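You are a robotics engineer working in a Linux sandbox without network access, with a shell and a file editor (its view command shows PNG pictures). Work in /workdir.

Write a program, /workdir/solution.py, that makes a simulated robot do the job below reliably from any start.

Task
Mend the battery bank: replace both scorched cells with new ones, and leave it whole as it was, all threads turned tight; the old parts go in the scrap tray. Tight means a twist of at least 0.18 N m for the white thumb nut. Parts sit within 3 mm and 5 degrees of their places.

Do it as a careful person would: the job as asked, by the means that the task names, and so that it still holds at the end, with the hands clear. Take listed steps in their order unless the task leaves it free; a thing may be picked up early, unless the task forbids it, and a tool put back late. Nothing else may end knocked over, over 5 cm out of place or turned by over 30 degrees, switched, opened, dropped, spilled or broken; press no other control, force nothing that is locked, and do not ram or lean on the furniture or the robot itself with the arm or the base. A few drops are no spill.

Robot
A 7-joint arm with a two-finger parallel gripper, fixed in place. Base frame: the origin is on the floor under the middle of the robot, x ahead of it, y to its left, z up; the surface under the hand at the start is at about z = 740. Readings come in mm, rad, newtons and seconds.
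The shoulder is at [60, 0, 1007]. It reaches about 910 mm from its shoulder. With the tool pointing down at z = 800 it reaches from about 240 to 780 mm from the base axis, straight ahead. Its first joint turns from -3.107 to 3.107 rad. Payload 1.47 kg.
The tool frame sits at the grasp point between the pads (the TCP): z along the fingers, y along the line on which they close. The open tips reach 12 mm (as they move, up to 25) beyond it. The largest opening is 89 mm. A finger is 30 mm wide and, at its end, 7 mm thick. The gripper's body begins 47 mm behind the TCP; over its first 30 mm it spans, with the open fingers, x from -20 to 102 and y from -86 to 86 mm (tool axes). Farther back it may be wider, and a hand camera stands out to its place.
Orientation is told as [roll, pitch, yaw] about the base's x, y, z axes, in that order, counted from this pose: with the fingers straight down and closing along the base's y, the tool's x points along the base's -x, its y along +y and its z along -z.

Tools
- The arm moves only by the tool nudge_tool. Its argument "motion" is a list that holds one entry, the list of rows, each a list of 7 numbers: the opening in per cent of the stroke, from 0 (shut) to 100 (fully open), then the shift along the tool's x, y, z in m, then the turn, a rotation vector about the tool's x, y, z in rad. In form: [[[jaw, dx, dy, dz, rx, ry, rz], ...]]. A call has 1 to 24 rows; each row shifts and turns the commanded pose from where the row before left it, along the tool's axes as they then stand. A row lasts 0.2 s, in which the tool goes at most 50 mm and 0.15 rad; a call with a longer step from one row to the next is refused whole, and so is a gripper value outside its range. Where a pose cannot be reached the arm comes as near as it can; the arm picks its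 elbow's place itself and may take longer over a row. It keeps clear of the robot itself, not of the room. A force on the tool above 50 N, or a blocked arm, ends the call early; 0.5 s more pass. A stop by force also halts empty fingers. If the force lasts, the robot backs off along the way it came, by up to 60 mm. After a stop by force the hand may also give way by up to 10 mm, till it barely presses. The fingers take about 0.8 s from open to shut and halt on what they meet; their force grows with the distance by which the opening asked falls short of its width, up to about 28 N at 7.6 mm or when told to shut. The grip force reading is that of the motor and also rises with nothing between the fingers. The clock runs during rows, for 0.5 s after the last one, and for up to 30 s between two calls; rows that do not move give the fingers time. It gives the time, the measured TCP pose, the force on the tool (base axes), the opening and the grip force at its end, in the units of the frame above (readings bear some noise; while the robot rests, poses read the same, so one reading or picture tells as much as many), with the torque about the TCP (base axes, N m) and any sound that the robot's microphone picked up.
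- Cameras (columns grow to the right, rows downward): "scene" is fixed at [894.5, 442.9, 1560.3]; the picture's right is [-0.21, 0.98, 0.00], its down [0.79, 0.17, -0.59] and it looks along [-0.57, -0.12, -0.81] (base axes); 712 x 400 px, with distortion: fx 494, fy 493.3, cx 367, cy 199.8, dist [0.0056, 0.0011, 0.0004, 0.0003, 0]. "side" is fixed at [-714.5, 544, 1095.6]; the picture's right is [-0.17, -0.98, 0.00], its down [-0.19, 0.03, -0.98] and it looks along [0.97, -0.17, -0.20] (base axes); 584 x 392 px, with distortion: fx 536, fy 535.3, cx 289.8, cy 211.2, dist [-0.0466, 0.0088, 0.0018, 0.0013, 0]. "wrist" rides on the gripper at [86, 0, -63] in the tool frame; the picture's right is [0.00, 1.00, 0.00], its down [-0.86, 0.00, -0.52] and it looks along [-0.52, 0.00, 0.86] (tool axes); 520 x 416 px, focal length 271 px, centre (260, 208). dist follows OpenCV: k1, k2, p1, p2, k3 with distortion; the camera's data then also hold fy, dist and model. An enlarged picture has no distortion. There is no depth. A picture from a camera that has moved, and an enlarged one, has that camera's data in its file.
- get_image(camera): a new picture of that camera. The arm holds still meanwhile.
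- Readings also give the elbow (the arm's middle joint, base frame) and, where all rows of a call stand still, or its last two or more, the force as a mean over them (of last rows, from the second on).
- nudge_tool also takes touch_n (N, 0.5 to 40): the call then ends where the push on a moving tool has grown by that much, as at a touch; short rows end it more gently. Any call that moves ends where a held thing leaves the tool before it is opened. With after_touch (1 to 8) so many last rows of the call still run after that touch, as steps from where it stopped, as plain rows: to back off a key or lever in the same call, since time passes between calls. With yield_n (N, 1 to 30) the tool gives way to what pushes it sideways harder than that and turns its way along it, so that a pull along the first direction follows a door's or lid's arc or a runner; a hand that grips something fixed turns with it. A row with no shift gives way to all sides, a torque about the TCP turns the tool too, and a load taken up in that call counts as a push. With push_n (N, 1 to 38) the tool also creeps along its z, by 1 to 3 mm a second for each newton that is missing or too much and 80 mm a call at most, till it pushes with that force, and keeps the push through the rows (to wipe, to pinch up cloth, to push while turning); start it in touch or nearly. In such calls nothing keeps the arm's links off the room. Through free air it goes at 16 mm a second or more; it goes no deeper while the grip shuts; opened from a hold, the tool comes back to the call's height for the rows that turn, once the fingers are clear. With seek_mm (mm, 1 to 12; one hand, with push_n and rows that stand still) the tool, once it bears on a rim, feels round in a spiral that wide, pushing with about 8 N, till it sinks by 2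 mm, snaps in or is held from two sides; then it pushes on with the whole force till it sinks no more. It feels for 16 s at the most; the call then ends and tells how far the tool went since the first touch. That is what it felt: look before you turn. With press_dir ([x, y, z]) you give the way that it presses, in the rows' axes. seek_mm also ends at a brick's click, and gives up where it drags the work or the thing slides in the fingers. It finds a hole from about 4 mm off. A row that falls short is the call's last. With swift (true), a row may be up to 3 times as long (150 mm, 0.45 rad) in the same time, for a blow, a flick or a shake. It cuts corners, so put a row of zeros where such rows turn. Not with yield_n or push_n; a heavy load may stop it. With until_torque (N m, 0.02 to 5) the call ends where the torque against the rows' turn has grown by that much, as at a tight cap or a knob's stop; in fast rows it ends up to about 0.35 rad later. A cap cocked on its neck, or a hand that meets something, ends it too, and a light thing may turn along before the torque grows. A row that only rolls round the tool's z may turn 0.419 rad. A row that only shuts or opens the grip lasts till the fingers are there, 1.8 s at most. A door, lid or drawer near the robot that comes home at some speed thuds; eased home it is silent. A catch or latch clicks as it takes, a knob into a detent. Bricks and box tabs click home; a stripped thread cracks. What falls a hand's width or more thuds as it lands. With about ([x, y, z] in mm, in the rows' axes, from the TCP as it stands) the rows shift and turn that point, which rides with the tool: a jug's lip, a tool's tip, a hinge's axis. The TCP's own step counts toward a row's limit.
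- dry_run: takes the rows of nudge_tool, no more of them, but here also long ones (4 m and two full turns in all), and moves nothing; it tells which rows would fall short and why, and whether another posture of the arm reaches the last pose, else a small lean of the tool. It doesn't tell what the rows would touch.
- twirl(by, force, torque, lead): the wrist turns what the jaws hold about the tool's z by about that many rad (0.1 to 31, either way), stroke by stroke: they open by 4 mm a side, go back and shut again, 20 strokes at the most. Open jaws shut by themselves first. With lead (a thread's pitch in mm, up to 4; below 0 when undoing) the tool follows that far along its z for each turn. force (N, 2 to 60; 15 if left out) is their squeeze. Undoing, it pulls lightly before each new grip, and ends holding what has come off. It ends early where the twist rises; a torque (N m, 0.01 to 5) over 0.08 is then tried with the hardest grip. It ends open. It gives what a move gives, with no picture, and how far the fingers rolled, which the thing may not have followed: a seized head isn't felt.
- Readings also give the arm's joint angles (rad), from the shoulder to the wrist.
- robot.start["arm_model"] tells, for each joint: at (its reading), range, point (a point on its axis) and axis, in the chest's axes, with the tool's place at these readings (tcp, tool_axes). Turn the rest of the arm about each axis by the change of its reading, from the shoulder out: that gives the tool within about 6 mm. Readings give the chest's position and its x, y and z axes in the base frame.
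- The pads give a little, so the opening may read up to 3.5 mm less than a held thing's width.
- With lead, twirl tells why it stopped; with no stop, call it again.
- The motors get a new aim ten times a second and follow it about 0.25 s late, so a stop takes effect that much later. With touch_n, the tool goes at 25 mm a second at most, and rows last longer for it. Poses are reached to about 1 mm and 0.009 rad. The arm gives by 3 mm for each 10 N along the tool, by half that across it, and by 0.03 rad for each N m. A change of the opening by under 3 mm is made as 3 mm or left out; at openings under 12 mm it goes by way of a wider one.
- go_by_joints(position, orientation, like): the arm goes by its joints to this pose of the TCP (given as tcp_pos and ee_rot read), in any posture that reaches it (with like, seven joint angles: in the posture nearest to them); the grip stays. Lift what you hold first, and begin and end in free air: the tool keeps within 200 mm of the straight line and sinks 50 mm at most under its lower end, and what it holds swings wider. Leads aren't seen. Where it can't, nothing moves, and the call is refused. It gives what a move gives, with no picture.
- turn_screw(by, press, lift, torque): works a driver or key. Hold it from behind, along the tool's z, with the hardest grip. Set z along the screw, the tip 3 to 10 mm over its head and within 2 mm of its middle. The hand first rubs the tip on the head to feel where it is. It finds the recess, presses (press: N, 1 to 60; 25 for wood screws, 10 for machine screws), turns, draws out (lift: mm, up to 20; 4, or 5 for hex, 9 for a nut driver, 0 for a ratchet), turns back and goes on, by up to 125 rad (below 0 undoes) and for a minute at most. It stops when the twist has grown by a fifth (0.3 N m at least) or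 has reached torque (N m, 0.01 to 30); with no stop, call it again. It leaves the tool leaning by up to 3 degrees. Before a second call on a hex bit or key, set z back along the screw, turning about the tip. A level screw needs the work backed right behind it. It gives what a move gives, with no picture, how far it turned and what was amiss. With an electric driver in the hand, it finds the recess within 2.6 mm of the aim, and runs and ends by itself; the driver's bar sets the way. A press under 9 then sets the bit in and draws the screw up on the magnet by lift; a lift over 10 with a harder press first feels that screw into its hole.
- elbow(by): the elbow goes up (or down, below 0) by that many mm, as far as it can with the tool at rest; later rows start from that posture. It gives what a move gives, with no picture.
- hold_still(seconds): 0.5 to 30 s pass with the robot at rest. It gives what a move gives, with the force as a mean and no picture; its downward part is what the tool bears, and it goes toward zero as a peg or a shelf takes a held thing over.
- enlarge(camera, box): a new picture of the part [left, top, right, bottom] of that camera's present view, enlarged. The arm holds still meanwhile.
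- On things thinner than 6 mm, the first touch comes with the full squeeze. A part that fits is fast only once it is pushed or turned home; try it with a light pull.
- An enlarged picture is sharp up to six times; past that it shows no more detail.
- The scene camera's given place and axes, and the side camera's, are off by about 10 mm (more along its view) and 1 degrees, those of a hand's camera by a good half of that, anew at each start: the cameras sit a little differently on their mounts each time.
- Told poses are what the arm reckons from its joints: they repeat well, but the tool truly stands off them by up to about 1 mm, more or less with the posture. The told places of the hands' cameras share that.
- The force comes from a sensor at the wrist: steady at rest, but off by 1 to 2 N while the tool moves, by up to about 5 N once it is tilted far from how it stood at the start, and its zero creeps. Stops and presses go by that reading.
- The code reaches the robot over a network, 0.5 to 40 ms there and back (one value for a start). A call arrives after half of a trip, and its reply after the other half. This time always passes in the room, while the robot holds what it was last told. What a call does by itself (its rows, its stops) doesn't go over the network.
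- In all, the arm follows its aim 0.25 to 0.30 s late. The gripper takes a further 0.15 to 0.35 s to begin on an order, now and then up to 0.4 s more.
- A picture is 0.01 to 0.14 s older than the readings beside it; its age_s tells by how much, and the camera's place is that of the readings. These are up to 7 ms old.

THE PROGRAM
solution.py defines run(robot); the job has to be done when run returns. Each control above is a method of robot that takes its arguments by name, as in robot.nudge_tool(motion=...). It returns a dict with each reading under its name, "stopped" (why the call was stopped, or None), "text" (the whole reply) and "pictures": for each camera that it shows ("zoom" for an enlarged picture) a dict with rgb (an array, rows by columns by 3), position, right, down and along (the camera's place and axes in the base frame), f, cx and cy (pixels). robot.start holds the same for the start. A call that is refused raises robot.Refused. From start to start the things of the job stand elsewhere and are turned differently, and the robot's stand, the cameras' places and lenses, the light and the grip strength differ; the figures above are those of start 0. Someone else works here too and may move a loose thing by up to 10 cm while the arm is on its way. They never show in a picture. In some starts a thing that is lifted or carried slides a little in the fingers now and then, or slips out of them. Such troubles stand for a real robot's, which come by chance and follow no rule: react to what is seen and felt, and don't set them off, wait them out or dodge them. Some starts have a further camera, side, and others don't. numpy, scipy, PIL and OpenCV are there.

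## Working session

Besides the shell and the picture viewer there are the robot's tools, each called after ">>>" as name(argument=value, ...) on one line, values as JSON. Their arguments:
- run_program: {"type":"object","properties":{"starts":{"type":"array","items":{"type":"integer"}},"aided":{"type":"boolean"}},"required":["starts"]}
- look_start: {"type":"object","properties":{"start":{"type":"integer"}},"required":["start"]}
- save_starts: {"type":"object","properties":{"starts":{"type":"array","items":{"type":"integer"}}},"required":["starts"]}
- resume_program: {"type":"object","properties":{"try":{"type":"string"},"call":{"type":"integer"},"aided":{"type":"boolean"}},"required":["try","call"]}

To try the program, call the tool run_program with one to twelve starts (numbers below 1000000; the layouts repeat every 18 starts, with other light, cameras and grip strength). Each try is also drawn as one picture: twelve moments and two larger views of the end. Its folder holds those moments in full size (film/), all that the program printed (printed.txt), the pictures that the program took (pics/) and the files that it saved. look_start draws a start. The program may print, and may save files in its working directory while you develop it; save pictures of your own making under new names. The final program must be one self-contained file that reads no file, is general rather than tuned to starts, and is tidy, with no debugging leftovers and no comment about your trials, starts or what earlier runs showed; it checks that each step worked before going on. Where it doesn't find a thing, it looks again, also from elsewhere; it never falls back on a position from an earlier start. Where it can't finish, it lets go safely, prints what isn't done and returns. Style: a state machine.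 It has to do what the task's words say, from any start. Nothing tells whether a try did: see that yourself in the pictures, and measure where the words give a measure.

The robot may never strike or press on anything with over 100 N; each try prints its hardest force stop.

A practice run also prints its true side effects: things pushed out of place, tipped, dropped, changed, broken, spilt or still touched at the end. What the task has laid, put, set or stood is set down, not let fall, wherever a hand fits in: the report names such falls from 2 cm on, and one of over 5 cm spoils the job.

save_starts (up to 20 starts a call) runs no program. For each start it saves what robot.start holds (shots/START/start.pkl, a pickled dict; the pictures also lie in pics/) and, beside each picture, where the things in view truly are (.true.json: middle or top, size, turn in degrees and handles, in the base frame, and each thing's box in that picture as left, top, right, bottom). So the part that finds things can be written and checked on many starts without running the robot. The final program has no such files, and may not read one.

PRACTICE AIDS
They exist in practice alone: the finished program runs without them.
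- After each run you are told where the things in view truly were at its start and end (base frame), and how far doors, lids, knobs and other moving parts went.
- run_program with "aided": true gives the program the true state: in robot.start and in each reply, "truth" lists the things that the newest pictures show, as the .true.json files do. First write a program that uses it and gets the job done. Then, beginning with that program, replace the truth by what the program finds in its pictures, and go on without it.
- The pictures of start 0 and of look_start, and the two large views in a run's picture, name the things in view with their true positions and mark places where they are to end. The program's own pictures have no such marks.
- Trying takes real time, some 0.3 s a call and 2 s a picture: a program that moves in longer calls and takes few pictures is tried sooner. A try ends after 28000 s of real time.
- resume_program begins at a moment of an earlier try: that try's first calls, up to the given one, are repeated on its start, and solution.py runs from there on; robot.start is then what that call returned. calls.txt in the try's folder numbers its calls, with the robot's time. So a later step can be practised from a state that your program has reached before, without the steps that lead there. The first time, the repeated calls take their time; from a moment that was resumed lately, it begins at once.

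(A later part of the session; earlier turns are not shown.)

```bash
cd /workdir/dev; cat p1_vision.py
```

```text
"""Mend the battery bank: swap its scorched cells for new ones and close it up again.

Lengths are in mm and angles in rad. A pose is a 4 x 4 matrix in the base frame. The bank's own
frame has x along the row of cells (to the right as the robot sees it), y away from the robot
and its origin on the table.
"""
from collections import namedtuple
from functools import cached_property
from itertools import combinations

import cv2
import numpy as np
from scipy.ndimage import map_coordinates
from scipy.optimize import least_squares
from scipy.spatial.transform import Rotation

# ---------------------------------------------------------------------------------- geometry

UP = np.array([0.0, 0.0, 1.0])
FINGERS_DOWN = np.diag([-1.0, 1.0, -1.0])


def frame(position=(0, 0, 0), axes=np.eye(3)):
    pose = np.eye(4)
    pose[:3, :3], pose[:3, 3] = axes, position
    return pose


def turn(vector):
    return Rotation.from_rotvec(vector).as_matrix()


def turn_vector(axes):
    return Rotation.from_matrix(axes).as_rotvec()


def level(position, yaw):
    return frame(position, turn(UP * yaw))


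def shifted(pose, shift):
    return frame(pose[:3, 3] + shift, pose[:3, :3])


def place(pose, points):
    return np.asarray(points, float) @ pose[:3, :3].T + pose[:3, 3]


def inverse(pose):
    return np.linalg.inv(pose)


def unit(vector):
    return vector / max(np.linalg.norm(vector), 1e-9)


def wrap(angle):
    return (angle + np.pi) % (2 * np.pi) - np.pi


def heading(vector):
    return np.arctan2(vector[1], vector[0])


def tilt(pose):
    return np.arccos(np.clip(pose[2, 2], -1, 1))


def swing(start, end):
    """The shortest turn that takes one direction to another, as a rotation vector."""
    axis = np.cross(start, end)
    return unit(axis) * np.arctan2(np.linalg.norm(axis), start @ end)


def apart(a, b):
    """Horizontal distance of two poses."""
    return np.linalg.norm(a[:2, 3] - b[:2, 3])


# ------------------------------------------------------------------------------------ shapes

ORANGE, RED, BLUE, BRASS, GREY, PALE, DARK = range(7)
WHITE = (PALE, GREY)


class Part:
    """A convex piece of a thing: an upright prism with rounded corners.

    `colour` names the map, or two maps, in which it stands out. A part with no height is a mark
    on a top face. Parts that are not `solid` are only looked at. Without `rim`, the top edge is
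    left out of the outline.
    """

    def __init__(self, half_x, half_y, low, high, colour=None, corner=0.5, x=0, y=0, solid=True, rim=True):
        self.colour, self.flat, self.solid, self.rim = colour, high == low, solid and high > low, rim
        self.middle = np.array([x, y, (low + high) / 2])
        self.half = np.array([half_x, half_y, (high - low) / 2])
        angles = (np.arange(32) + 0.5) * np.pi / 16
        rays = np.column_stack([np.cos(angles), np.sin(angles)])
        ring = np.sign(rays) * (self.half[:2] - corner) + corner * rays + (x, y)
        self.corners = np.vstack([np.c_[ring, np.full(32, z)] for z in (low, high)])


def rod(radius, low, high, colour=None, **where):
    return Part(radius, radius, low, high, colour, corner=radius, **where)


SLOTS = (-65, -39, -13, 13, 39, 65)
STUDS = (-98, 98)
SOCKET_FLOOR, SOCKET_RIM, LID_SEAT, NUT_SEAT, STUD_TIP = 26, 46, 91, 99, 110
CELL_CAP, CELL_BAND, LID_HEIGHT, NUT_HEIGHT, TRAY_FLOOR = 64.0, 56.2, 26, 15, 4
PITCH, THREAD_LENGTH = 1.0, 6.0

BANK = [Part(114.5, 41.8, 0, SOCKET_FLOOR, (GREY, DARK), corner=3),
        Part(82.3, 14.8, SOCKET_FLOOR, SOCKET_RIM, DARK, corner=3),
        *[rod(6, SOCKET_FLOOR, LID_SEAT, x=x) for x in STUDS],
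        *[rod(3, LID_SEAT, STUD_TIP, x=x) for x in STUDS]]
LID = [Part(111, 18, 0, 8, ORANGE, corner=6), Part(35, 7, 8, LID_HEIGHT, corner=2)]
NUT = [rod(12.45, 4, NUT_HEIGHT, WHITE), rod(7, 0, 4), rod(3.2, NUT_HEIGHT, NUT_HEIGHT, DARK)]
BOLTED_LID = [*LID, *[rod(12.45, 12, 8 + NUT_HEIGHT, GREY, x=x) for x in STUDS]]
NEW_CELL = [rod(8.8, 0, CELL_CAP, BLUE, rim=False), rod(8.3, CELL_CAP, CELL_CAP, PALE)]
OLD_CELL = [rod(8.8, 0, CELL_CAP, DARK, rim=False), rod(8.3, CELL_CAP, CELL_CAP, WHITE)]
TRAY = [Part(64.7, 54.7, 0, 30, RED, corner=9, solid=False), Part(65, 55, 0, TRAY_FLOOR),
        *[Part(2, 55, 0, 30, x=x) for x in (-63, 63)],
        *[Part(65, 2, 0, 30, y=y) for y in (-53, 53)]]
HOLDER = [Part(38, 18, 0, 20), *[rod(10, 20, 20, DARK, x=x) for x in (-19, 19)]]


def fingertip(gap):
    """How far the fingertips reach beyond the TCP at this opening."""
    return np.interp(gap, [0, 18, 26, 36, 53, 89], [24.4, 25.4, 25.5, 24.4, 22.3, 12.4])


def finger_shape(gap):
    tip = fingertip(gap)
    return [Part(15.5, thick / 2, low, high, y=side * (gap + thick) / 2)
            for side in (-1, 1) for thick, low, high in ((9, tip - 15, tip), (15, -22, tip - 15))]


def hand_shape(gap):
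    return [*finger_shape(gap),
            *[Part(10, 14, -36, -20, y=side * (gap / 2 + 14)) for side in (-1, 1)],
            Part(10, min(gap / 2 + 50, 88), -82, -36), Part(25, 51, -82, -47),
            Part(48, 51, -182, -82, x=-10), Part(44, 15, -150, -66, x=64)]


class Boxes:
    """Oriented boxes round the solid parts of some things, for tests of room and of sight."""

    def __init__(self, placed_shapes):
        parts = [(pose, part) for shape, pose in placed_shapes for part in shape if part.solid]
        self.middles = np.array([place(pose, p.middle) for pose, p in parts]).reshape(-1, 3)
        self.axes = np.array([pose[:3, :3] for pose, _ in parts]).reshape(-1, 3, 3)
        self.halves = np.array([p.half for _, p in parts]).reshape(-1, 3)

    def distance(self, other, poses=(np.eye(4),)):
        """The least distance to the other boxes while these are taken through the poses."""
        poses = np.asarray(poses)
        axes = np.einsum('pij,njk->pnik', poses[:, :3, :3], self.axes)
        middles = np.einsum('pij,nj->pni', poses[:, :3, :3], self.middles) + poses[:, None, :3, 3]
        cosines = np.abs(axes.swapaxes(2, 3)[:, :, None] @ other.axes)
        offsets = other.middles - middles[:, :, None]
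        own = (np.abs(np.einsum('pnij,pnmi->pnmj', axes, offsets)) - self.halves[:, None]
               - np.einsum('pnmij,mj->pnmi', cosines, other.halves))
        theirs = (np.abs(np.einsum('mij,pnmi->pnmj', other.axes, offsets)) - other.halves
                  - np.einsum('pnmij,ni->pnmj', cosines, self.halves))
        return np.maximum(own.max(-1), theirs.max(-1)).min(initial=np.inf)

    def hide(self, points, eye):
        """Which of the points lie behind a box, as seen from the eye."""
        starts = np.einsum('mij,nmi->nmj', self.axes, points[:, None] - self.middles)
        rays = np.einsum('mij,ni->nmj', self.axes, eye - points)
        rays[np.abs(rays) < 1e-9] = 1e-9
        halves = np.maximum(self.halves - 0.6, 0.1)
        a, b = (-halves - starts) / rays, (halves - starts) / rays
        enter, leave = np.minimum(a, b).max(-1), np.maximum(a, b).min(-1)
        return ((enter < leave) & (leave > 0.01) & (enter < 1)).any(1)


# ------------------------------------------------------------------------------------ vision

WOOD_HUE = np.array([0.31, 0.42])


def ramp(values, zero, one):
    return np.clip((values - zero) / (one - zero), 0, 1)


class Camera:
    """What has been learnt about a camera: its true place on its mount, and its colour cast."""

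    def __init__(self):
        self.mount = np.zeros(6)
        self.cast = np.zeros(2)
        self.wood_light = np.log(100.0)


class View:
    """One picture, with the means to go between its pixels and the base frame."""

    def __init__(self, picture, camera, fingers=()):
        self.camera, self.fingers = camera, list(fingers)
        self.rgb = np.asarray(picture['rgb'])
        self.size = np.array(self.rgb.shape[1::-1])
        self.focal = float(picture['f'])
        self.centre = np.array([picture['cx'], picture['cy']]) - 0.5
        axes = np.column_stack([picture[name] for name in ('right', 'down', 'along')])
        self.told = frame(picture['position'], turn(turn_vector(axes)))

    @property
    def pose(self):
        return self.told @ frame(self.camera.mount[:3], turn(self.camera.mount[3:]))

    def pixels(self, points):
        pose = self.pose
        local = (points - pose[:3, 3]) @ pose[:3, :3]
        return self.centre + self.focal * local[..., :2] / np.maximum(local[..., 2:], 1.0)

    def points(self, pixels, height):
        """Where the rays through these pixels meet the level plane at this height."""
        pose, flat = self.pose, (np.asarray(pixels) - self.centre) / self.focal
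        rays = np.concatenate([flat, np.ones_like(flat[..., :1])], -1) @ pose[:3, :3].T
        return pose[:3, 3] + rays * (height - pose[2, 3]) / np.minimum(rays[..., 2:], -1e-3)

    def scale(self, point):
        """Pixels per mm at this point."""
        pose = self.pose
        return self.focal / max((point - pose[:3, 3]) @ pose[:3, 2], 20.0)

    def shows(self, pixels, border=2):
        return ((pixels >= border) & (pixels <= self.size - 1 - border)).all(-1)

    @cached_property
    def logs(self):
        return np.log(cv2.GaussianBlur(self.rgb.astype(np.float32), (0, 0), 0.8) + 4)

    def learn_colours(self):
        """Take the camera's colour cast and the light from the wood in the picture's middle."""
        width, height = self.size
        red, green, blue = self.logs[height // 5:-height // 4, width // 5:-width // 5].reshape(-1, 3).T
        off = np.column_stack([red - green, green - blue]) - WOOD_HUE
        wood = (np.abs(off) < 0.18).all(1)
        if wood.mean() > 0.1:
            self.camera.cast, self.camera.wood_light = np.median(off[wood], axis=0), np.median(green[wood])

    @cached_property
    def maps(self):
        """One map per colour name, rising by about 1 from a background into that colour."""
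        red, green, blue = np.moveaxis(self.logs, -1, 0)
        redness, yellowness = red - green - self.camera.cast[0], green - blue - self.camera.cast[1]
        warmth = redness + yellowness
        paleness = (green + np.minimum(np.minimum(redness - 0.12, 0), 0.14 - yellowness)
                    - self.camera.wood_light + 0.28) / 0.4
        darkness = (self.camera.wood_light + WOOD_HUE[0] - green - redness) / 0.4
        orangeness = ramp(yellowness / np.maximum(redness, 0.3), 0.3, 0.6)
        return np.stack([ramp(redness, 0.4, 0.66) * orangeness,
                         ramp(redness, 0.45, 0.8) * (1 - orangeness),
                         ramp(warmth, 0.15, -0.45),
                         ramp(yellowness - redness, 0.2, 0.45),
                         ramp(warmth, 0.68, 0.34),
                         paleness, darkness]).astype(np.float32)

    def sample(self, colours, pixels):
        layers = np.broadcast_to(colours, pixels.shape[:-1])
        return map_coordinates(self.maps, [layers, pixels[..., 1], pixels[..., 0]],
                               order=1, mode='nearest')

    def is_wood(self, points):
        """Which of the points are in the picture and have the table's colour there."""
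        pixels = self.pixels(points)
        grey, dark, red, orange = (self.sample(colour, pixels) for colour in (GREY, DARK, RED, ORANGE))
        return self.shows(pixels) & (grey < 0.5) & (dark < 1.8) & (red + orange < 0.5)

    def blobs(self, mask, height, least, most):
        """Patches of the mask, laid on a level plane, whose area there is within the limits.

        Each comes as a level pose with its x along the patch's longer side.
        """
        count, labels, stats, _ = cv2.connectedComponentsWithStats(mask.astype(np.uint8))
        for label in np.flatnonzero(stats[:, cv2.CC_STAT_AREA] >= 8):
            if label:
                points = self.points(np.argwhere(labels == label)[:, ::-1], height)[:, :2]
                middle, (length, width), angle = cv2.minAreaRect(points.astype(np.float32))
                if least <= length * width <= most:
                    yield level([*middle, height], np.radians(angle + 90 * (width > length)))


class Outline:
    """Points on the edges that a shape shows in a view, each with its outward direction there."""

    def __init__(self, view, shape, pose, others):
        eye = view.pose[:3, 3]
        self.view, self.scale = view, view.scale(place(pose, shape[0].middle))
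        pieces, self.length = [], 1e-6
        for part in shape:
            faces_away = part.flat and unit(eye - place(pose, part.middle)) @ pose[:3, 2] < 0.15
            if part.colour is None or faces_away:
                continue
            points, normals, step = self.trace(part, pose)
            rest = [other for other in shape if other is not part and not part.flat]
            blockers = Boxes([(rest, pose), *others, *view.fingers])
            world = place(pose, points)
            seen = view.shows(view.pixels(world)) & ~blockers.hide(world, eye)
            traits = np.tile([*np.resize(part.colour, 2), step], (len(points), 1))
            pieces.append(np.c_[points, normals, traits][seen])
            self.length += step * len(points)
        table = np.vstack(pieces)
        self.points, self.normals = table[:, :3], table[:, 3:5]
        self.colours, self.weights = table[:, 5:7].T, table[:, 7]

    def trace(self, part, pose):
        corners = self.view.pixels(place(pose, part.corners))
        hull = cv2.convexHull(corners.astype(np.float32), returnPoints=False).ravel()
        sides = corners[np.roll(hull, -1)] - corners[hull]
        lengths = np.maximum(np.linalg.norm(sides, axis=1), 1e-6)
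        ends = np.cumsum(lengths)
        count = int(np.clip(ends[-1] / self.scale / 2.5, 16, 110))
        along = (np.arange(count) + 0.5) * ends[-1] / count
        side = np.searchsorted(ends, along)
        share = (1 - (ends[side] - along) / lengths[side])[:, None]
        points = (1 - share) * part.corners[hull][side] + share * part.corners[np.roll(hull, -1)][side]
        normals = sides[side][:, ::-1] * (1, -1) / lengths[side][:, None]
        kept = part.rim | (points[:, 2] < part.corners[-1, 2] - 1)
        return points[kept], normals[kept], min(ends[-1] / self.scale / count, 2.5)

    def steps(self, pixels, width):
        """By how much the colour falls off from so many pixels inside to as many outside."""
        return np.max([self.view.sample(colours, pixels - width * self.normals)
                       - self.view.sample(colours, pixels + width * self.normals)
                       for colours in self.colours], axis=0)

    def contrast(self, pixels, width):
        """How well the colours inside and outside fit an edge at each pixel, from -1 to 1."""
        return np.clip(self.steps(pixels, max(width * self.scale, 1.4)), -1, 1) * self.view.shows(pixels, 0)

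    def nearest_edges(self, pixels, reach):
        """For each pixel: how many mm outward the true edge lies, and how clear it is."""
        span, width = max(reach * self.scale, 2.5), max(0.35 * self.scale, 1.2)
        offsets = np.linspace(-span, span, 25)
        steps = self.steps(pixels + offsets[:, None, None] * self.normals, width)
        favoured = np.maximum(steps, 1e-6) * np.exp(-0.5 * (offsets[:, None] / span) ** 2)
        near_peak = np.abs(offsets[:, None] - offsets[favoured.argmax(0)]) <= 1.5 * width
        weights = np.maximum(steps, 1e-6) ** 3 * near_peak
        found = (weights * offsets[:, None]).sum(0) / weights.sum(0)
        return found / self.scale, np.clip((steps * near_peak).max(0), 0, 1)


def match(view, shape, guess, spread, others=(), pivot=None, least_seen=0.3):
    """Fit a shape's outline to a picture, starting from a guess of its pose.

    `spread` tells how far the guess may be off: three shifts along and three turns about the
    axes of `pivot` (by default the base's axes at the thing's middle). `others` are placed
    shapes that may hide it. Returns the pose and the fit's quality, from 0 to 1, which drops
    where less than the share `least_seen` of the outline is in sight.
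    """
    pivot = frame(place(guess, shape[0].middle)) if pivot is None else pivot
    spread, relative = np.asarray(spread, float), inverse(pivot) @ guess

    def poses(changes):
        moves = np.tile(np.eye(4), (len(changes), 1, 1))
        moves[:, :3, :3], moves[:, :3, 3] = turn(changes[:, 3:] * spread[3:]), changes[:, :3] * spread[:3]
        return pivot @ moves @ relative

    def outline_at(change):
        return Outline(view, shape, poses(change[None])[0], others)

    def pixels(outline, changes):
        moved = poses(changes)
        return view.pixels(outline.points @ moved[:, :3, :3].swapaxes(1, 2) + moved[:, None, :3, 3])

    change, random = np.zeros(6), np.random.default_rng(0)
    for count, scatter, width in ((1200, 1.0, 2.2), (400, 0.3, 1.5)):
        trials = change + np.vstack([np.zeros(6), random.normal(0, scatter, (count, 6))]) * (spread > 0)
        outline = outline_at(change)
        if len(outline.points) < 8:
            return guess, 0.0
        scores = outline.contrast(pixels(outline, trials), width) @ outline.weights / outline.weights.sum()
        change = trials[np.argmax(scores - 0.01 * (trials ** 2).sum(1))]
    for reach in (2.5, 1.8, 1.2, 0.9, 0.9):
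        outline = outline_at(change)
        spots = pixels(outline, change + np.vstack([np.zeros(6), 0.01 * np.eye(6)]))
        slopes = ((spots[1:] - spots[0]) * outline.normals).sum(-1) / (0.01 * outline.scale)
        errors, clarity = outline.nearest_edges(spots[0], reach)
        noise = max(0.4 * reach, 0.7 / outline.scale)
        weights = outline.weights / 8 * clarity ** 2 / (noise ** 2 + errors ** 2)
        change = change + np.linalg.solve(np.eye(6) + (slopes * weights) @ slopes.T,
                                          slopes @ (weights * errors) - change)
    outline = outline_at(change)
    found = outline.contrast(pixels(outline, change[None])[0], 0.9) @ outline.weights
    return poses(change[None])[0], max(found, 0.0) / max(outline.weights.sum(), least_seen * outline.length)


def end_mark(view, shape, pose):
    """From -1 to 0.25: whether a nut's collar, or a cell's pale band, shows where it should."""
    toward = unit(place(inverse(pose), view.pose[:3, 3]) - shape[0].middle)

    def colour_at(colour, radius, height):
        angles = heading(toward) + np.linspace(-0.7, 0.7, 9)
        fan = np.column_stack([radius * np.cos(angles), radius * np.sin(angles), np.full(9, height)])
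        return np.median(view.sample(colour, view.pixels(place(pose, fan))))

    if shape is NUT and toward[2] < 0.3:
        return (colour_at(BRASS, 5.5, 1.5) - 0.5) / 2
    if shape in (NEW_CELL, OLD_CELL) and abs(toward[2]) < 0.85:
        darkness = np.array([colour_at(DARK, 8.8, CELL_BAND + off) for off in np.arange(-5, 5.1, 0.5)])
        ridge = (np.minimum(darkness[:-12], darkness[12:]) - darkness[6:-6]).max()
        return np.clip(ridge / 0.8 - 1, -1, 0.25)
    return 0.0
```

```bash
cd /workdir/dev; cat p2_arm.py
```

```text
# --------------------------------------------------------------------------------------- arm

STROKE_WIDTH = 89.0
ROW_TURN, ROW_ROLL, ROWS_PER_CALL = 0.14, 0.4, 24
MOST_ROLL, WRIST_REACH = 2.55, 643.0


class Trouble(Exception):
    """A step did not work out; the job looks round again before it goes on."""


def tool_pose(position, yaw, lean=0.0):
    """Fingers down at this yaw, then leant about their closing line (above 0: camera on top)."""
    return frame(position, turn(UP * yaw) @ FINGERS_DOWN @ turn([0, lean, 0]))


def yaw_and_lean(pose):
    lean = swing(-UP, pose[:3, 2])
    return heading((turn(-lean) @ pose[:3, :3] @ FINGERS_DOWN)[:, 0]), lean


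class Arm:
    """Moves the tool and keeps count of the pose that it has been told to hold."""

    def __init__(self, robot):
        self.robot, self.jaw = robot, 100.0
        start = robot.start
        self.shoulder = (np.array(start['chest position'])
                         + np.array(start['arm_model']['point'][1]) @ np.array(start['chest axes']))
        self.read(start)
        self.aim = self.pose

    def read(self, reply):
        self.pose = frame(reply['tcp_pos'],
                          Rotation.from_euler('xyz', reply['ee_rot']).as_matrix() @ FINGERS_DOWN)
        self.gap, self.last_joint = reply['finger_gap'], reply['joint angles'][6]
        self.force = np.array(reply.get('mean force', reply['force']), float)

    # What the arm can do

    def bearing(self, pose):
        return heading(pose[:3, 3] - self.shoulder)

    def roll_at(self, pose):
        """About the angle that the last joint has at this pose."""
        roll = wrap(self.bearing(pose) - yaw_and_lean(pose)[0] - np.pi)
        return roll + 2 * np.pi * np.sign(self.last_joint) * (abs(roll) > 2.6 and roll * self.last_joint < 0)

    def wrist_frame(self, pose):
        """The tool's frame, rolled so that its x points along the wrist housing to the robot."""
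        along, inward = pose[:3, 2], self.shoulder - place(pose, [0, 0, -247])
        inward = unit(inward - along * (inward @ along))
        return frame(pose[:3, 3], np.column_stack([inward, np.cross(along, inward), along]))

    def stretch(self, pose):
        """How far the wrist is from the shoulder."""
        return np.linalg.norm(place(self.wrist_frame(pose), [76, 0, -247]) - self.shoulder)

    def reaches(self, pose):
        return 260 < self.stretch(pose) < WRIST_REACH and abs(self.roll_at(pose)) < MOST_ROLL

    def line(self, start, end, step):
        """Poses along a straight move, turning the way that the last joint allows."""
        (yaw, lean), end_lean = yaw_and_lean(start), yaw_and_lean(end)[1]
        more_yaw = wrap(self.bearing(end) - self.bearing(start)) - self.roll_at(end) + self.roll_at(start)
        shift = end[:3, 3] - start[:3, 3]
        count = int(max(np.linalg.norm(shift) / step,
                        np.hypot(more_yaw, np.linalg.norm(end_lean - lean)) * 1.05 / ROW_TURN)) + 1
        return [frame(start[:3, 3] + share * shift, turn(lean + share * (end_lean - lean))
                      @ turn(UP * (yaw + share * more_yaw)) @ FINGERS_DOWN)
                for share in np.arange(1, count + 1) / count]

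    # Moving

    def send(self, rows, **options):
        """Run rows; returns why they were stopped, or None."""
        reply = self.robot.nudge_tool(motion=[np.asarray(rows, float).tolist()], **options)
        self.read(reply)
        return reply['stopped']

    def follow(self, poses, **options):
        for first in range(0, len(poses), ROWS_PER_CALL):
            rows = []
            for pose in poses[first:first + ROWS_PER_CALL]:
                step, self.aim = inverse(self.aim) @ pose, pose
                rows.append([self.jaw, *step[:3, 3] / 1000, *turn_vector(step[:3, :3])])
            stopped = self.send(rows, **options)
            if stopped:
                self.aim = self.pose
                return stopped
        return None

    def miss(self, pose):
        """How far the tool is off a pose: the shift, and the turn at a lever of 100 mm."""
        error = inverse(pose) @ self.pose
        return max(np.linalg.norm(error[:3, 3]), 100 * np.linalg.norm(turn_vector(error[:3, :3])))

    def move(self, goal, step=35.0, within=2.0):
        """A straight move through free air."""
        for _ in range(3):
            stopped = self.follow(self.line(self.aim, goal, step))
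            if stopped:
                raise Trouble(f'a move was stopped: {stopped}')
            miss, error = self.miss(goal), inverse(self.aim) @ self.pose
            trust = 1.0 if miss > 1.5 else 0.4
            self.aim = self.aim @ frame(trust * error[:3, 3], turn(trust * turn_vector(error[:3, :3])))
            if miss <= within:
                return
        if miss > 5:
            raise Trouble('the arm did not get to where it was sent')

    def feel(self, shift, force=3.0, step=4.0):
        """A slow straight move that ends at a touch. Returns whether it touched."""
        start, way = self.aim, unit(np.asarray(shift, float))
        touched = self.follow(self.line(start, shifted(start, shift), step), touch_n=force)
        if touched:
            self.aim = shifted(start, way * ((self.pose[:3, 3] - start[:3, 3]) @ way))
        return bool(touched)

    def seek(self, radius, force=8.0):
        """Feel round on a rim until the held thing sinks in."""
        self.send([[self.jaw, 0, 0, 0, 0, 0, 0]] * 3, push_n=force, seek_mm=radius)
        self.aim = self.pose

    def roll(self, angle, advance=0.0, step=ROW_ROLL, **options):
        """Roll about the tool's z (above 0 tightens). Returns whether it was stopped."""
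        count = int(abs(angle) / step) + 1
        return bool(self.follow([self.aim @ level(UP * advance * share, angle * share)
                                 for share in np.arange(1, count + 1) / count], **options))

    def roll_to(self, angle):
        if self.roll(angle - self.roll_at(self.aim)):
            raise Trouble('the hand met something while it rolled')

    def open(self, gap):
        self.jaw = min(100 * gap / STROKE_WIDTH, 100.0)
        self.rest(1)

    def close(self):
        self.jaw = 0.0
        self.rest(1)

    def rest(self, rows=2):
        self.send([[self.jaw, 0, 0, 0, 0, 0, 0]] * rows)
```

```bash
cd /workdir/dev; sed -n 1,520p p3_job.py
```

```text
# ------------------------------------------------------------------------------------- bench

TABLE_GUESS = 740.0
GOOD_FIT, SURE_FIT = 0.45, 0.55
SLIDE_ROOM = 20.0
FINGER_ROOM = 14.0
TIP_CLEARANCE, GRIP_DEPTH = 2.5, 40.0
HALF_LEAN = np.pi / 4
ANY_LEAN = (0, 0.3, -0.3, 0.55, -0.55, HALF_LEAN, -HALF_LEAN)
ANY_YAW = np.radians([-90, -60, -120, -30, -150, 0, -180, 30, -210])
WRIST_HOUSING = [Part(84, 47, -290, -182, x=38)]
TABLE_TOP = [Part(2000, 2000, -50, 0)]

Grip = namedtuple('Grip', 'pose span')


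class Thing:
    """A thing of the job. Its pose is kept relative to what carries it; None means unknown.

    `width` is its measure across, and `span` the opening of the fingers in the chosen grip.
    """

    def __init__(self, name, shape, width=0.0):
        self.name, self.shape, self.width = name, shape, width
        self.span = width
        self.carrier = self.local = self.last_pose = None
        self.hull = np.vstack([part.corners for part in shape])
        self.is_big = shape[0].half.max() > 50
        self.tight, self.refuted = False, []

    @property
    def pose(self):
        return self.local if self.carrier is None else self.carrier.pose @ self.local

    @property
    def corners(self):
        return place(self.pose, self.hull)

    def round_about(self, pose, margin, height):
        """Points at this height that ring the thing, at this pose, with a margin."""
        middle = place(pose, self.shape[0].middle)
        spokes = (place(pose, self.shape[0].corners) - middle) * (1, 1, 0)
        return np.array([[*middle[:2], height] + spoke + margin * unit(spoke) for spoke in spokes])

    def put(self, pose, carrier=None):
        self.carrier, self.last_pose = carrier, pose
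        self.local = pose if carrier is None else inverse(carrier.pose) @ pose

    def at_rest(self, pose, floor):
        """The pose, righted to the nearest quarter turn and brought down on a level floor."""
        axis, middle = pose[:3, 2], self.shape[0].middle
        righted = UP * np.sign(axis[2]) if abs(axis[2]) > 0.7 else unit(axis * (1, 1, 0))
        pose = frame(place(pose, middle), turn(swing(axis, righted)) @ pose[:3, :3]) @ frame(-middle)
        return shifted(pose, UP * (floor - place(pose, self.hull)[:, 2].min()))

    def double(self, pose):
        """A stand-in at another pose, to plan with."""
        other = Thing(self.name, self.shape, self.width)
        other.put(pose)
        return other

    def lose(self):
        if self.local is not None:
            self.last_pose = self.pose
        self.carrier = self.local = None


class Bench:
    """What is known of the things on the bench, and the looking that keeps it up to date."""

    def __init__(self, robot):
        self.robot, self.arm, self.camera = robot, Arm(robot), Camera()
        self.first_view = View(robot.start['pictures']['wrist'], self.camera,
                               [(finger_shape(self.arm.gap), self.arm.pose)])
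        self.first_pose = self.arm.pose
        self.table = TABLE_GUESS
        self.bank, self.tray = Thing('battery bank', BANK), Thing('scrap tray', TRAY)
        self.holder, self.lid = Thing('cell holder', HOLDER), Thing('lid', LID, 14)
        self.nuts = [Thing('thumb nut', NUT, 25.5) for _ in STUDS]
        self.spares = [Thing('new cell', NEW_CELL, 18) for _ in range(2)]
        self.scorched = [Thing('scorched cell', OLD_CELL, 18) for _ in range(2)]
        self.sound = [Thing('sound cell', NEW_CELL, 18) for _ in SLOTS[2:]]
        self.parts = [self.lid, *self.nuts, *self.spares, *self.scorched, *self.sound]
        self.overviews, self.walls = [], []

    @property
    def held(self):
        return next((thing for thing in self.parts if thing.carrier is self.arm), None)

    @property
    def yaw(self):
        return heading(self.bank.pose[:3, 0])

    def at(self, x, y, z):
        """A point given in the bank's frame."""
        return place(self.bank.pose, [x, y, z])

    def in_bank_frame(self, pose):
        return (inverse(self.bank.pose) @ pose)[:3, 3]

    def placed(self, *left_out):
        return [(thing.shape, thing.pose) for thing in (self.bank, self.tray, self.holder, *self.parts)
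                if thing.local is not None and thing not in left_out]

    def seats(self, thing):
        """The poses that this kind of part can have in the bank."""
        if thing is self.lid:
            spots = [(0, LID_SEAT)]
        elif thing in self.nuts:
            spots = [(x, NUT_SEAT) for x in STUDS]
        else:
            spots = [(x, SOCKET_FLOOR) for x in SLOTS]
        return [self.bank.pose @ frame((x, 0, z)) for x, z in spots]

    def free_seats(self, thing):
        kin = [other for other in self.parts if other is not thing and other.carrier is self.bank
               and other.width == thing.width]
        return [seat for seat in self.seats(thing) if all(apart(seat, o.pose) > 8 for o in kin)]

    def is_seated(self, thing, pose):
        play = 3 + THREAD_LENGTH * (thing in self.nuts)
        return tilt(pose) < 0.12 and any(apart(seat, pose) < 3.5 and -3 < pose[2, 3] - seat[2, 3] < play
                                         for seat in self.free_seats(thing))

    def is_in_tray(self, thing, pose):
        if self.tray.local is None:
            return False
        middle = place(inverse(self.tray.pose) @ pose, thing.shape[0].middle)
        return (np.abs(middle - TRAY[0].middle) < TRAY[0].half + (-6, -6, 12)).all()

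    def settle(self, thing, pose):
        """Note where a thing lies, and whether that is in the bank, in the tray or loose."""
        if thing not in self.parts:
            thing.put(pose)
        elif self.is_seated(thing, pose):
            thing.put(pose, self.bank)
        elif self.is_in_tray(thing, pose):
            thing.put(thing.at_rest(pose, self.table + TRAY_FLOOR), self.tray)
        else:
            thing.put(pose)

    # Room to move

    def set_walls(self, foot, half_width, end):
        """Note the leaflet that leans behind the bank and the wall at the bench's end.

        `foot` is the middle of the leaflet's lower edge; it and `end` are in the bank's frame.
        """
        self.walls = [([Part(half_width, 50, 0, 310, y=50)], self.bank.pose @ foot @ frame(axes=turn([-0.44, 0, 0]))),
                      ([Part(50, 900, 0, 900, x=end + 50)], self.bank.pose)]

    def obstacles(self, *left_out):
        return Boxes([*self.placed(self.held, *left_out), (TABLE_TOP, self.bank.pose)])

    def room(self, poses, obstacles, gap=None, load=()):
        """The least clearance of the hand, and of a load given in its frame, over these poses."""
        hand = Boxes([(hand_shape(self.arm.gap if gap is None else gap), np.eye(4)), *load])
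        housing = Boxes([(WRIST_HOUSING, np.eye(4))])
        return min(hand.distance(obstacles, poses),
                   housing.distance(obstacles, [self.arm.wrist_frame(pose) for pose in poses]))

    def leg(self, start, end, floor):
        """Waypoints from one pose to another: up, over as low as the room allows, and down."""
        arm, held, obstacles, walls = self.arm, self.held, self.obstacles(), Boxes(self.walls)
        most_stretch = max(WRIST_REACH, arm.stretch(start) + 1)
        wall_room = min(10, self.room([start, end], walls) - 1)
        for height in np.arange(max(min(start[2, 3], end[2, 3]), floor), self.table + 400, 6.0):
            a, b = (shifted(pose, UP * max(height - pose[2, 3], 0)) for pose in (start, end))
            poses = [a, *arm.line(a, b, 12.0)]
            if max(map(arm.stretch, poses)) > most_stretch:
                return None
            if held is None:
                clear = self.room(poses, obstacles) > 10
            else:
                lowered = [shifted(pose, -UP * SLIDE_ROOM) @ held.local for pose in poses]
                clear = (self.room(poses, obstacles, load=[(held.shape, held.local)]) > 6
                         and Boxes([(held.shape, np.eye(4))]).distance(obstacles, lowered) > 4)
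            if clear and self.room(poses, walls) > wall_room:
                return a, b
        return None

    def route(self, goal):
        """Waypoints to the goal: straight over, or by the bank's front if that keeps a load lower."""
        start, floor = self.arm.aim, self.table + 110
        if self.held is not None:
            floor = self.table + 50 + start[2, 3] - self.held.corners[:, 2].min()
        fronts = [frame(self.at(self.in_bank_frame(pose)[0], -72, floor - self.table), pose[:3, :3])
                  for pose in (start, goal)]
        best, least = None, np.inf
        for vias in ([], fronts[:1], fronts[1:], fronts):
            way = [start, *vias, goal]
            legs = [self.leg(a, b, floor) for a, b in zip(way, way[1:])]
            if all(legs):
                cost = sum(apart(a, b) * (a[2, 3] + b[2, 3] - 2 * floor + 40) + 1500 for a, b in legs)
                if cost < least:
                    best, least = [pose for leg in legs for pose in leg] + [goal], cost
                if self.held is None:
                    break
        if best is None:
            raise Trouble('there is no free way for the hand')
        return best

    def travel(self, goal, within=2.0):
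        """Take the hand to the goal, clear of everything, and see that its load stays in it."""
        waypoints = self.route(goal)
        for pose in waypoints:
            if self.arm.miss(pose) > 2 or pose is waypoints[-1]:
                self.arm.move(pose, 35.0 if self.held is None else 22.0, within if pose is goal else 3.0)
                self.check_grip()

    def check_grip(self):
        if self.held is not None and self.arm.gap < self.held.span - 5:
            raise Trouble(f'the {self.held.name} slipped out of the fingers')

    def drawn_in(self, pose):
        """The pose, brought as far toward the robot as the arm needs to reach it."""
        inward = unit((self.arm.shoulder - pose[:3, 3]) * (1, 1, 0))
        return next((p for p in (shifted(pose, inward * d) for d in range(0, 250, 10))
                     if self.arm.reaches(p)), pose)

    # Looking

    def look(self, points=None):
        """A picture from the wrist, enlarged round the points if any are given."""
        fingers = [(finger_shape(self.arm.gap), self.arm.pose)]
        if points is not None:
            size = self.first_view.size
            pixels = self.first_view.pixels(place(self.first_pose @ inverse(self.arm.pose), points))
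            low, high = np.clip(pixels.min(0), 0, size), np.clip(pixels.max(0), 0, size)
            half = size / 2 * np.clip(((high - low) / size).max(), 0.17, 1)
            middle = np.clip((low + high) / 2, half, size - half)
            if half[0] < 0.45 * size[0]:
                box = [int(round(edge)) for edge in (*(middle - half), *(middle + half))]
                reply = self.robot.enlarge(camera='wrist', box=box)
                return View(reply['pictures']['zoom'], self.camera, fingers)
        return View(self.robot.get_image(camera='wrist')['pictures']['wrist'], self.camera, fingers)

    def look_at(self, thing, margin, poses=None):
        corners = np.vstack([place(pose, thing.hull) for pose in poses or [thing.pose]])
        return self.look((corners[:, None] + margin * np.vstack([np.eye(3), -np.eye(3)])).reshape(-1, 3))

    def overhead(self, point, yaw):
        """The tool pose at which the wrist camera looks straight down on a point from high up."""
        axes = tool_pose((0, 0, 0), yaw - np.pi / 2, 0.54)
        eye = (axes @ inverse(self.first_pose) @ self.first_view.told)[:3, 3]
        return self.drawn_in(shifted(axes, np.array([*point[:2], self.table + 410]) - eye))

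    def bank_shape(self):
        """The bank with the marks of what is mounted on it."""
        if self.lid.carrier is self.bank:
            return [*BANK, Part(111, 18, LID_SEAT, NUT_SEAT, ORANGE, corner=6, solid=False)]
        cells = [t for t in self.parts if t.carrier is self.bank and t not in self.nuts]
        top = SOCKET_FLOOR + CELL_CAP
        return [*BANK, *(rod(8.5, top, top, WHITE, x=min(SLOTS, key=lambda x: abs(x - cell.local[0, 3])))
                         for cell in cells)]

    def fit(self, thing, view, guess, spread, **options):
        """Match a thing to a picture, with all else that is known as possibly hiding it."""
        shape = self.bank_shape() if thing is self.bank else thing.shape
        riders = [part for part in self.parts if part.carrier is thing]
        others = self.placed(thing, *riders) + [(part.shape, guess @ part.local) for part in riders]
        return match(view, shape, guess, spread, others, **options)

    def fit_at_rest(self, thing, view, guess, leeway, least_seen=0.65):
        """Match a thing that may be shifted by about `leeway` along what bears it."""
        turning = leeway * (0.007 if thing.is_big else 0.03 * (tilt(guess) > 0.3))
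        return self.fit(thing, view, guess, [leeway, leeway, 0, 0, 0, turning], least_seen=least_seen)

    def share_seen(self, thing, view, pose):
        outline = Outline(view, thing.shape, pose, self.placed(thing))
        return outline.weights.sum() / outline.length

    def is_still_there(self, thing, leeway=4.0, least_fit=GOOD_FIT):
        """Look closely at a thing and put its noted place right. A part that is gone is lost."""
        pose, quality = self.fit_at_rest(thing, self.look_at(thing, 2.5 * leeway), thing.pose, leeway, 0.3)
        if quality > GOOD_FIT:
            thing.put(pose, thing.carrier)
        elif quality <= least_fit and thing in self.parts:
            thing.refuted.append(thing.pose)
            thing.lose()
        return quality > GOOD_FIT

    def refine(self, thing, leeway=4.0):
        if not self.is_still_there(thing, leeway):
            raise Trouble(f'the {thing.name} is not where it was')

    def refine_held(self):
        """See how the load sits in the fingers; it may have slid down or tipped between them."""
        thing, tool = self.held, self.arm.pose
        view = self.look_at(thing, 18)
        pivot = level(place(tool, [0, 0, 15]), heading(tool[:3, 1]) - np.pi / 2)
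        pose, quality = self.fit(thing, view, thing.pose, [0.4, 0.2, 0.3, 0.002, 0.004, 0.003], pivot=pivot)
        slid = self.fit(thing, view, thing.pose, [0.3, 0.2, 9, 0.002, 0.008, 0.003], pivot=pivot)
        if slid[1] > max(quality + 0.1, 0.3):
            pose, quality = slid
        if quality < 0.35:
            tipped = self.fit(thing, view, thing.pose, [4, 0.2, 14, 0.002, 0.3, 0.003], pivot=pivot)
            pose = tipped[0] if tipped[1] > quality + 0.25 else pose
        thing.put(pose, self.arm)

    def is_bare(self, points):
        """At which of these points an overview shows bare table."""
        return np.any([view.is_wood(points) for view in self.overviews], axis=0)

    def guesses(self, thing, view):
        """Poses at which a patch of the picture might be the thing."""
        maps, table = view.maps, self.table
        if thing is self.bank:
            mask = cv2.morphologyEx((np.maximum(maps[GREY], maps[ORANGE]) > 0.5).astype(np.uint8),
                                    cv2.MORPH_OPEN, np.ones((15, 15)))
            return [self.facing_robot(shifted(blob, -UP * 35)) for blob in view.blobs(mask, table + 35, 12e3, 45e3)]
        if thing is self.tray:
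            return [shifted(blob, -UP * 20) @ level((0, 0, 0), yaw)
                    for blob in view.blobs(maps[RED] > 0.5, table + 20, 7e3, 35e3) for yaw in (0, np.pi / 2)]
        if thing is self.holder:
            holes = [blob[:3, 3] for blob in view.blobs(maps[DARK] > 1.2, table + 20, 150, 800)]
            return [level((a + b) / 2 - UP * 20, heading(b - a)) for a, b in combinations(holes, 2)
                    if 30 < np.linalg.norm(b - a) < 46]
        if thing is self.lid:
            return [shifted(blob, -UP * 8) for floor in (0, SOCKET_FLOOR, LID_SEAT, STUD_TIP)
                    for blob in view.blobs(maps[ORANGE] > 0.5, table + floor + 8, 4e3, 16e3)]
        if thing in self.nuts:
            mask, areas = (maps[PALE] > 0.7) & (maps[GREY] > 0.5), (120, 1300)
            postures = [(0, 0, 9.5), (np.pi, 0, 5.5), *((np.pi / 2, a, 12.7) for a in np.arange(8) * np.pi / 4)]
        else:
            mask = maps[BLUE] > 0.5 if thing.shape is NEW_CELL else (maps[DARK] > 1.2) & (maps[RED] < 0.7)
            areas, postures = (150, 3500), [(0, 0, 32.5), (np.pi / 2, 0, 9), (np.pi / 2, np.pi, 9)]
        blobs = list(view.blobs(mask, table + 10, *areas))
        pixels = view.pixels(np.array([blob[:3, 3] for blob in blobs]).reshape(-1, 3))
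        return [frame(view.points(pixel, table + floor + height), blob[:3, :3] @ turn(UP * yaw) @ turn([0, tip, 0]))
                @ frame(-thing.shape[0].middle)
                for blob, pixel in zip(blobs, pixels) for tip, yaw, height in postures
                for floor in (0, TRAY_FLOOR, 8, 20, SOCKET_FLOOR, NUT_SEAT)]

    def facing_robot(self, pose):
        """A level pose, turned round if need be so that its y points away from the robot."""
        away = pose[:3, 1] @ (pose[:3, 3] - self.arm.shoulder) > 0
        return pose if away else pose @ level((0, 0, 0), np.pi)

    def is_possible(self, thing, pose):
        """Whether a thing can be at this pose: on the bench, borne, and not inside another."""
        x, y, _ = self.in_bank_frame(pose)
        if abs(x) > 500 or abs(y) > 300:
            return False
        if thing not in self.parts or self.is_seated(thing, pose):
            return True
        small = [other for other in self.parts if not other.is_big]
        body = Boxes([(thing.shape[:1], pose)])
        bulky = Boxes([([part for part in shape if part.half.min() > 3], at) for shape, at in self.placed(thing)])
        below = place(pose, thing.shape[0].middle) * (1, 1, 0) + UP * place(pose, thing.hull)[:, 2].min()
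        sole = Part(*(thing.shape[0].half[:2] if thing.is_big else (3, 3)), -2, 0)
        borne = Boxes([([sole], level(below, heading(pose[:3, 0])))]).distance(self.obstacles(thing, *small)) < 0
        return borne and body.distance(bulky) > -7 and body.distance(Boxes(self.walls)) > -7

    def has_table_round(self, thing, view, pose):
        """Whether wood shows round a thing, as it does not round the drawings on the leaflet."""
        ring = thing.round_about(pose, 14, self.table)
        blockers = Boxes([*self.placed(thing), (thing.shape, pose), *view.fingers])
        ring = ring[view.shows(view.pixels(ring)) & ~blockers.hide(ring, view.pose[:3, 3])]
        return len(ring) < 16 or view.is_wood(ring).mean() > 0.25

    def doubt(self, thing, pose):
        """How much speaks against a pose: earlier overviews, and close looks that found nothing."""
        qualities = [self.fit_at_rest(thing, view, pose, 2.5)[1] for view in self.overviews[:-1]
                     if self.share_seen(thing, view, pose) > 0.65]
        failures = sum(apart(pose, old) < 12 and pose[:3, 2] @ old[:3, 2] > 0.8 for old in thing.refuted)
        return 0.15 * failures + 2 * max(0.3 - np.mean(qualities or [0.25]), 0)

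    def find(self, thing):
        """Look for a thing in the newest overview. Returns whether it is found.

        Whatever looks a little like it is enlarged and judged in that picture.
        """
        def fits(view, guesses, leeway):
            for guess in guesses:
                pose, quality = self.fit_at_rest(thing, view, guess, leeway)
                if quality > 0.22 and self.is_possible(thing, pose) and self.has_table_round(thing, view, pose):
                    yield quality - (self.doubt(thing, pose) if thing in self.parts else 0), pose

        overview = self.overviews[-1]
        guesses = self.guesses(thing, overview) + ([] if thing.last_pose is None else [thing.last_pose])
        if thing in self.parts:
            guesses += [shifted(seat, UP * THREAD_LENGTH / 2 * (thing in self.nuts)) for seat in self.free_seats(thing)]
        likely = fits(overview, [guess for guess in guesses if self.is_possible(thing, guess)], 8)
        likely = [pose for score, pose in sorted(likely, key=lambda fit: -fit[0]) if score > 0.1]
        for _ in range(5):
            if not likely:
                break
            pixels = overview.pixels(np.array([place(pose, thing.shape[0].middle) for pose in likely]))
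            near = np.linalg.norm(pixels - pixels[0], axis=1) < 20
            rivals = [pose for pose, yes in zip(likely, near) if yes]
            view = self.look_at(thing, 22, rivals)
            score, pose = max(((score + 0.4 * end_mark(view, thing.shape, pose), pose)
                               for score, pose in fits(view, rivals, 3)), key=lambda fit: fit[0], default=(0, None))
            if score > SURE_FIT:
                self.settle(thing, pose)
                return True
            likely = [pose for pose, yes in zip(likely, near) if not yes]
        return False

    def account_for(self, thing):
        """Check a thing's place in the newest overview, or else search it. Returns whether it is seen."""
        if thing.local is not None and self.share_seen(thing, self.overviews[-1], thing.pose) > 0.6:
            if self.is_still_there(thing, least_fit=0.3):
                return True
        if thing in self.parts and (thing.local is not None or len(self.overviews) < 2):
            return False
        return self.find(thing)

    def measure_walls(self):
        """Find the leaflet's lower edge and the bench's end, where the overviews stop showing wood."""
        x, y = np.meshgrid(np.arange(-400, 640, 8.0), np.arange(-100, 330, 2.0))
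        grid = place(self.bank.pose, np.stack([x, y, 0 * x], -1))
        covered = np.any([view.shows(view.pixels(grid)) for view in self.overviews], axis=0) & ~self.is_bare(grid)
        end = x[0][(x[0] > 300) & (covered[:100].mean(0) > 0.6)].min(initial=x.max()) - 8
        runs = np.lib.stride_tricks.sliding_window_view(covered & (y > 60) & (x < end), 20, axis=0).all(-1)
        rows, columns = np.nonzero(runs[1:] & ~runs[:-1])
        edge = np.array(sorted(zip(x[0, columns], y[rows + 1, 0])))
        lines = [level([*point, 0], angle) for point in edge for angle in np.arange(-0.7, 0.7, 0.02)]
        on_lines = [edge[np.abs((edge - line[:2, 3]) @ line[:2, 1]) < 4] for line in lines]
        line, points = max(zip(lines, on_lines), key=lambda pair: len(pair[1]), default=(None, []))
        if len(points) < 15:
            self.set_walls(frame((0, 280, 0)), 900, end)
        else:
            self.set_walls(frame([*(points[0] + points[-1]) / 2, 0], line[:3, :3]),
                           np.linalg.norm(points[-1] - points[0]) / 2 + 25, end)

    def survey(self):
        """Look over the bench until the bank, the tray and every loose part are accounted for.

        The holder or a scorched cell may stay unseen; that does not keep the bank from being mended.
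        """
        unseen = [self.bank, self.tray, self.holder, *(part for part in self.parts if part.carrier is not self.bank)]
        self.overviews = []
        for x, y in ((-110, 10), (170, 10), (30, 120), (30, -90), (-280, -40), (300, 120), (300, -90)):
            self.travel(self.overhead(self.at(x, y, 0), self.yaw))
            if self.arm.jaw < 100:
                self.arm.open(STROKE_WIDTH)
            self.overviews.append(self.look())
            if len(self.overviews) == 2:
                self.measure_walls()
            unseen = [thing for thing in unseen if not self.account_for(thing)]
            if not unseen and len(self.overviews) > 1:
                return
        missing = [thing.name for thing in unseen
                   if thing not in (self.holder, *self.scorched) and (thing.local is None or thing not in self.parts)]
        if missing:
            raise Trouble('not found: ' + ', '.join(missing))


class Handling(Bench):
    """Picking things up and setting them down."""

    def grip_on(self, thing, span, yaw, lean, offset):
        """A grip on a round part, as deep as the part allows, and so far off its middle."""
        heights = thing.corners[:, 2]
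        middle = place(thing.pose, thing.shape[0].middle) + offset * np.array([np.cos(yaw), np.sin(yaw), 0])
        tips = max(heights.max() - GRIP_DEPTH, heights.min() + TIP_CLEARANCE)
        rise, sine = (heights.max() - tips) / 2, abs(np.sin(lean))
        aside = (15 - rise * sine) * abs(lean) / HALF_LEAN * 0.7
        contact = [-np.sign(lean) * aside, 0, fingertip(span) - (rise - sine * (15 - aside)) / np.cos(lean)]
        return Grip(tool_pose([*middle[:2], tips + rise], yaw, lean) @ frame(-np.array(contact)), span)

    def grips(self, thing, leans):
        """The grips that can take the thing, the handiest first.

        Over a lying thing, a lean above 0 brings the hand toward the thing's top end. Such a
        thing is taken across; only if the lean is free to choose also by its two ends.
        """
        pose, width = thing.pose, thing.width
        if thing is self.lid:
            on_handle = frame((0, 0, 8 + TIP_CLEARANCE + fingertip(width)), FINGERS_DOWN)
            return sorted((Grip(pose @ level((0, 0, 0), yaw) @ on_handle, width) for yaw in (0, np.pi)),
                          key=lambda grip: -grip.pose[:3, 1] @ self.bank.pose[:3, 1])
        stances = [(lean, 0) for lean in leans] + [(0, 8), (0, -8)] * (0 in leans)
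        if abs(pose[2, 2]) > 0.96:
            yaws = self.yaw - np.radians([0, 15, -15, 30, -30, *range(45, 226, 15)])
            return [self.grip_on(thing, width, yaw, *stance) for stance in stances for yaw in yaws]
        yaw, length = heading(pose[:3, 2]), np.ptp(thing.hull[:, 2])
        across = [self.grip_on(thing, width, yaw + flip, lean * side, share * length * side)
                  for share in (0, 0.17, -0.17, 0.34, -0.34) for lean in leans if share >= 0 or lean < HALF_LEAN
                  for flip, side in ((0, 1), (np.pi, -1))]
        return across + [self.grip_on(thing, length, yaw + flip, *stance) for stance in stances
                         for flip in (np.pi / 2, -np.pi / 2) if leans is ANY_LEAN and abs(pose[2, 2]) < 0.2]

    def hover_pose(self, thing, grip):
        """The grip pose drawn back until the fingertips are well above the thing, all of it in view."""
        back = (thing.corners[:, 2].max() + 56 - grip[2, 3]) / -grip[2, 2]
        return grip @ frame((35 * thing.is_big, 0, -max(back, 45)))

    def choose_grip(self, thing, leans):
        """The first grip with room to spare, else the roomiest that fits at all, else None.

        The arm must be able to lift a loose thing over the bank with it.
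        """
        obstacles, walls, best, most = self.obstacles(thing), Boxes(self.walls), None, 0.8
        for grip in self.grips(thing, leans):
            hover = self.hover_pose(thing, grip.pose)
            lifted = shifted(grip.pose, UP * 125 * (thing.carrier is not self.bank))
            if all(map(self.arm.reaches, (grip.pose, hover, lifted))):
                poses, gap = self.arm.line(hover, grip.pose, 15.0), grip.span + FINGER_ROOM
                room = min(self.room(poses, obstacles, gap), self.room(poses, walls, gap) - 2)
                if room > most + 0.5:
                    best, most = grip, room
                if most > 2:
                    break
        return best

    def approach(self, thing, leans=(0,)):
        """Hover over the thing with open fingers and look at it. Returns the tool pose to grip it."""
        for _ in range(3):
            grip = self.choose_grip(thing, leans)
            if grip is None:
                raise Trouble(f'the hand cannot get at the {thing.name}')
            known, thing.span = thing.pose, grip.span
            self.arm.open(thing.span + FINGER_ROOM)
            self.travel(self.hover_pose(thing, grip.pose))
            self.refine(self.bank if thing.carrier is self.bank else thing)
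```

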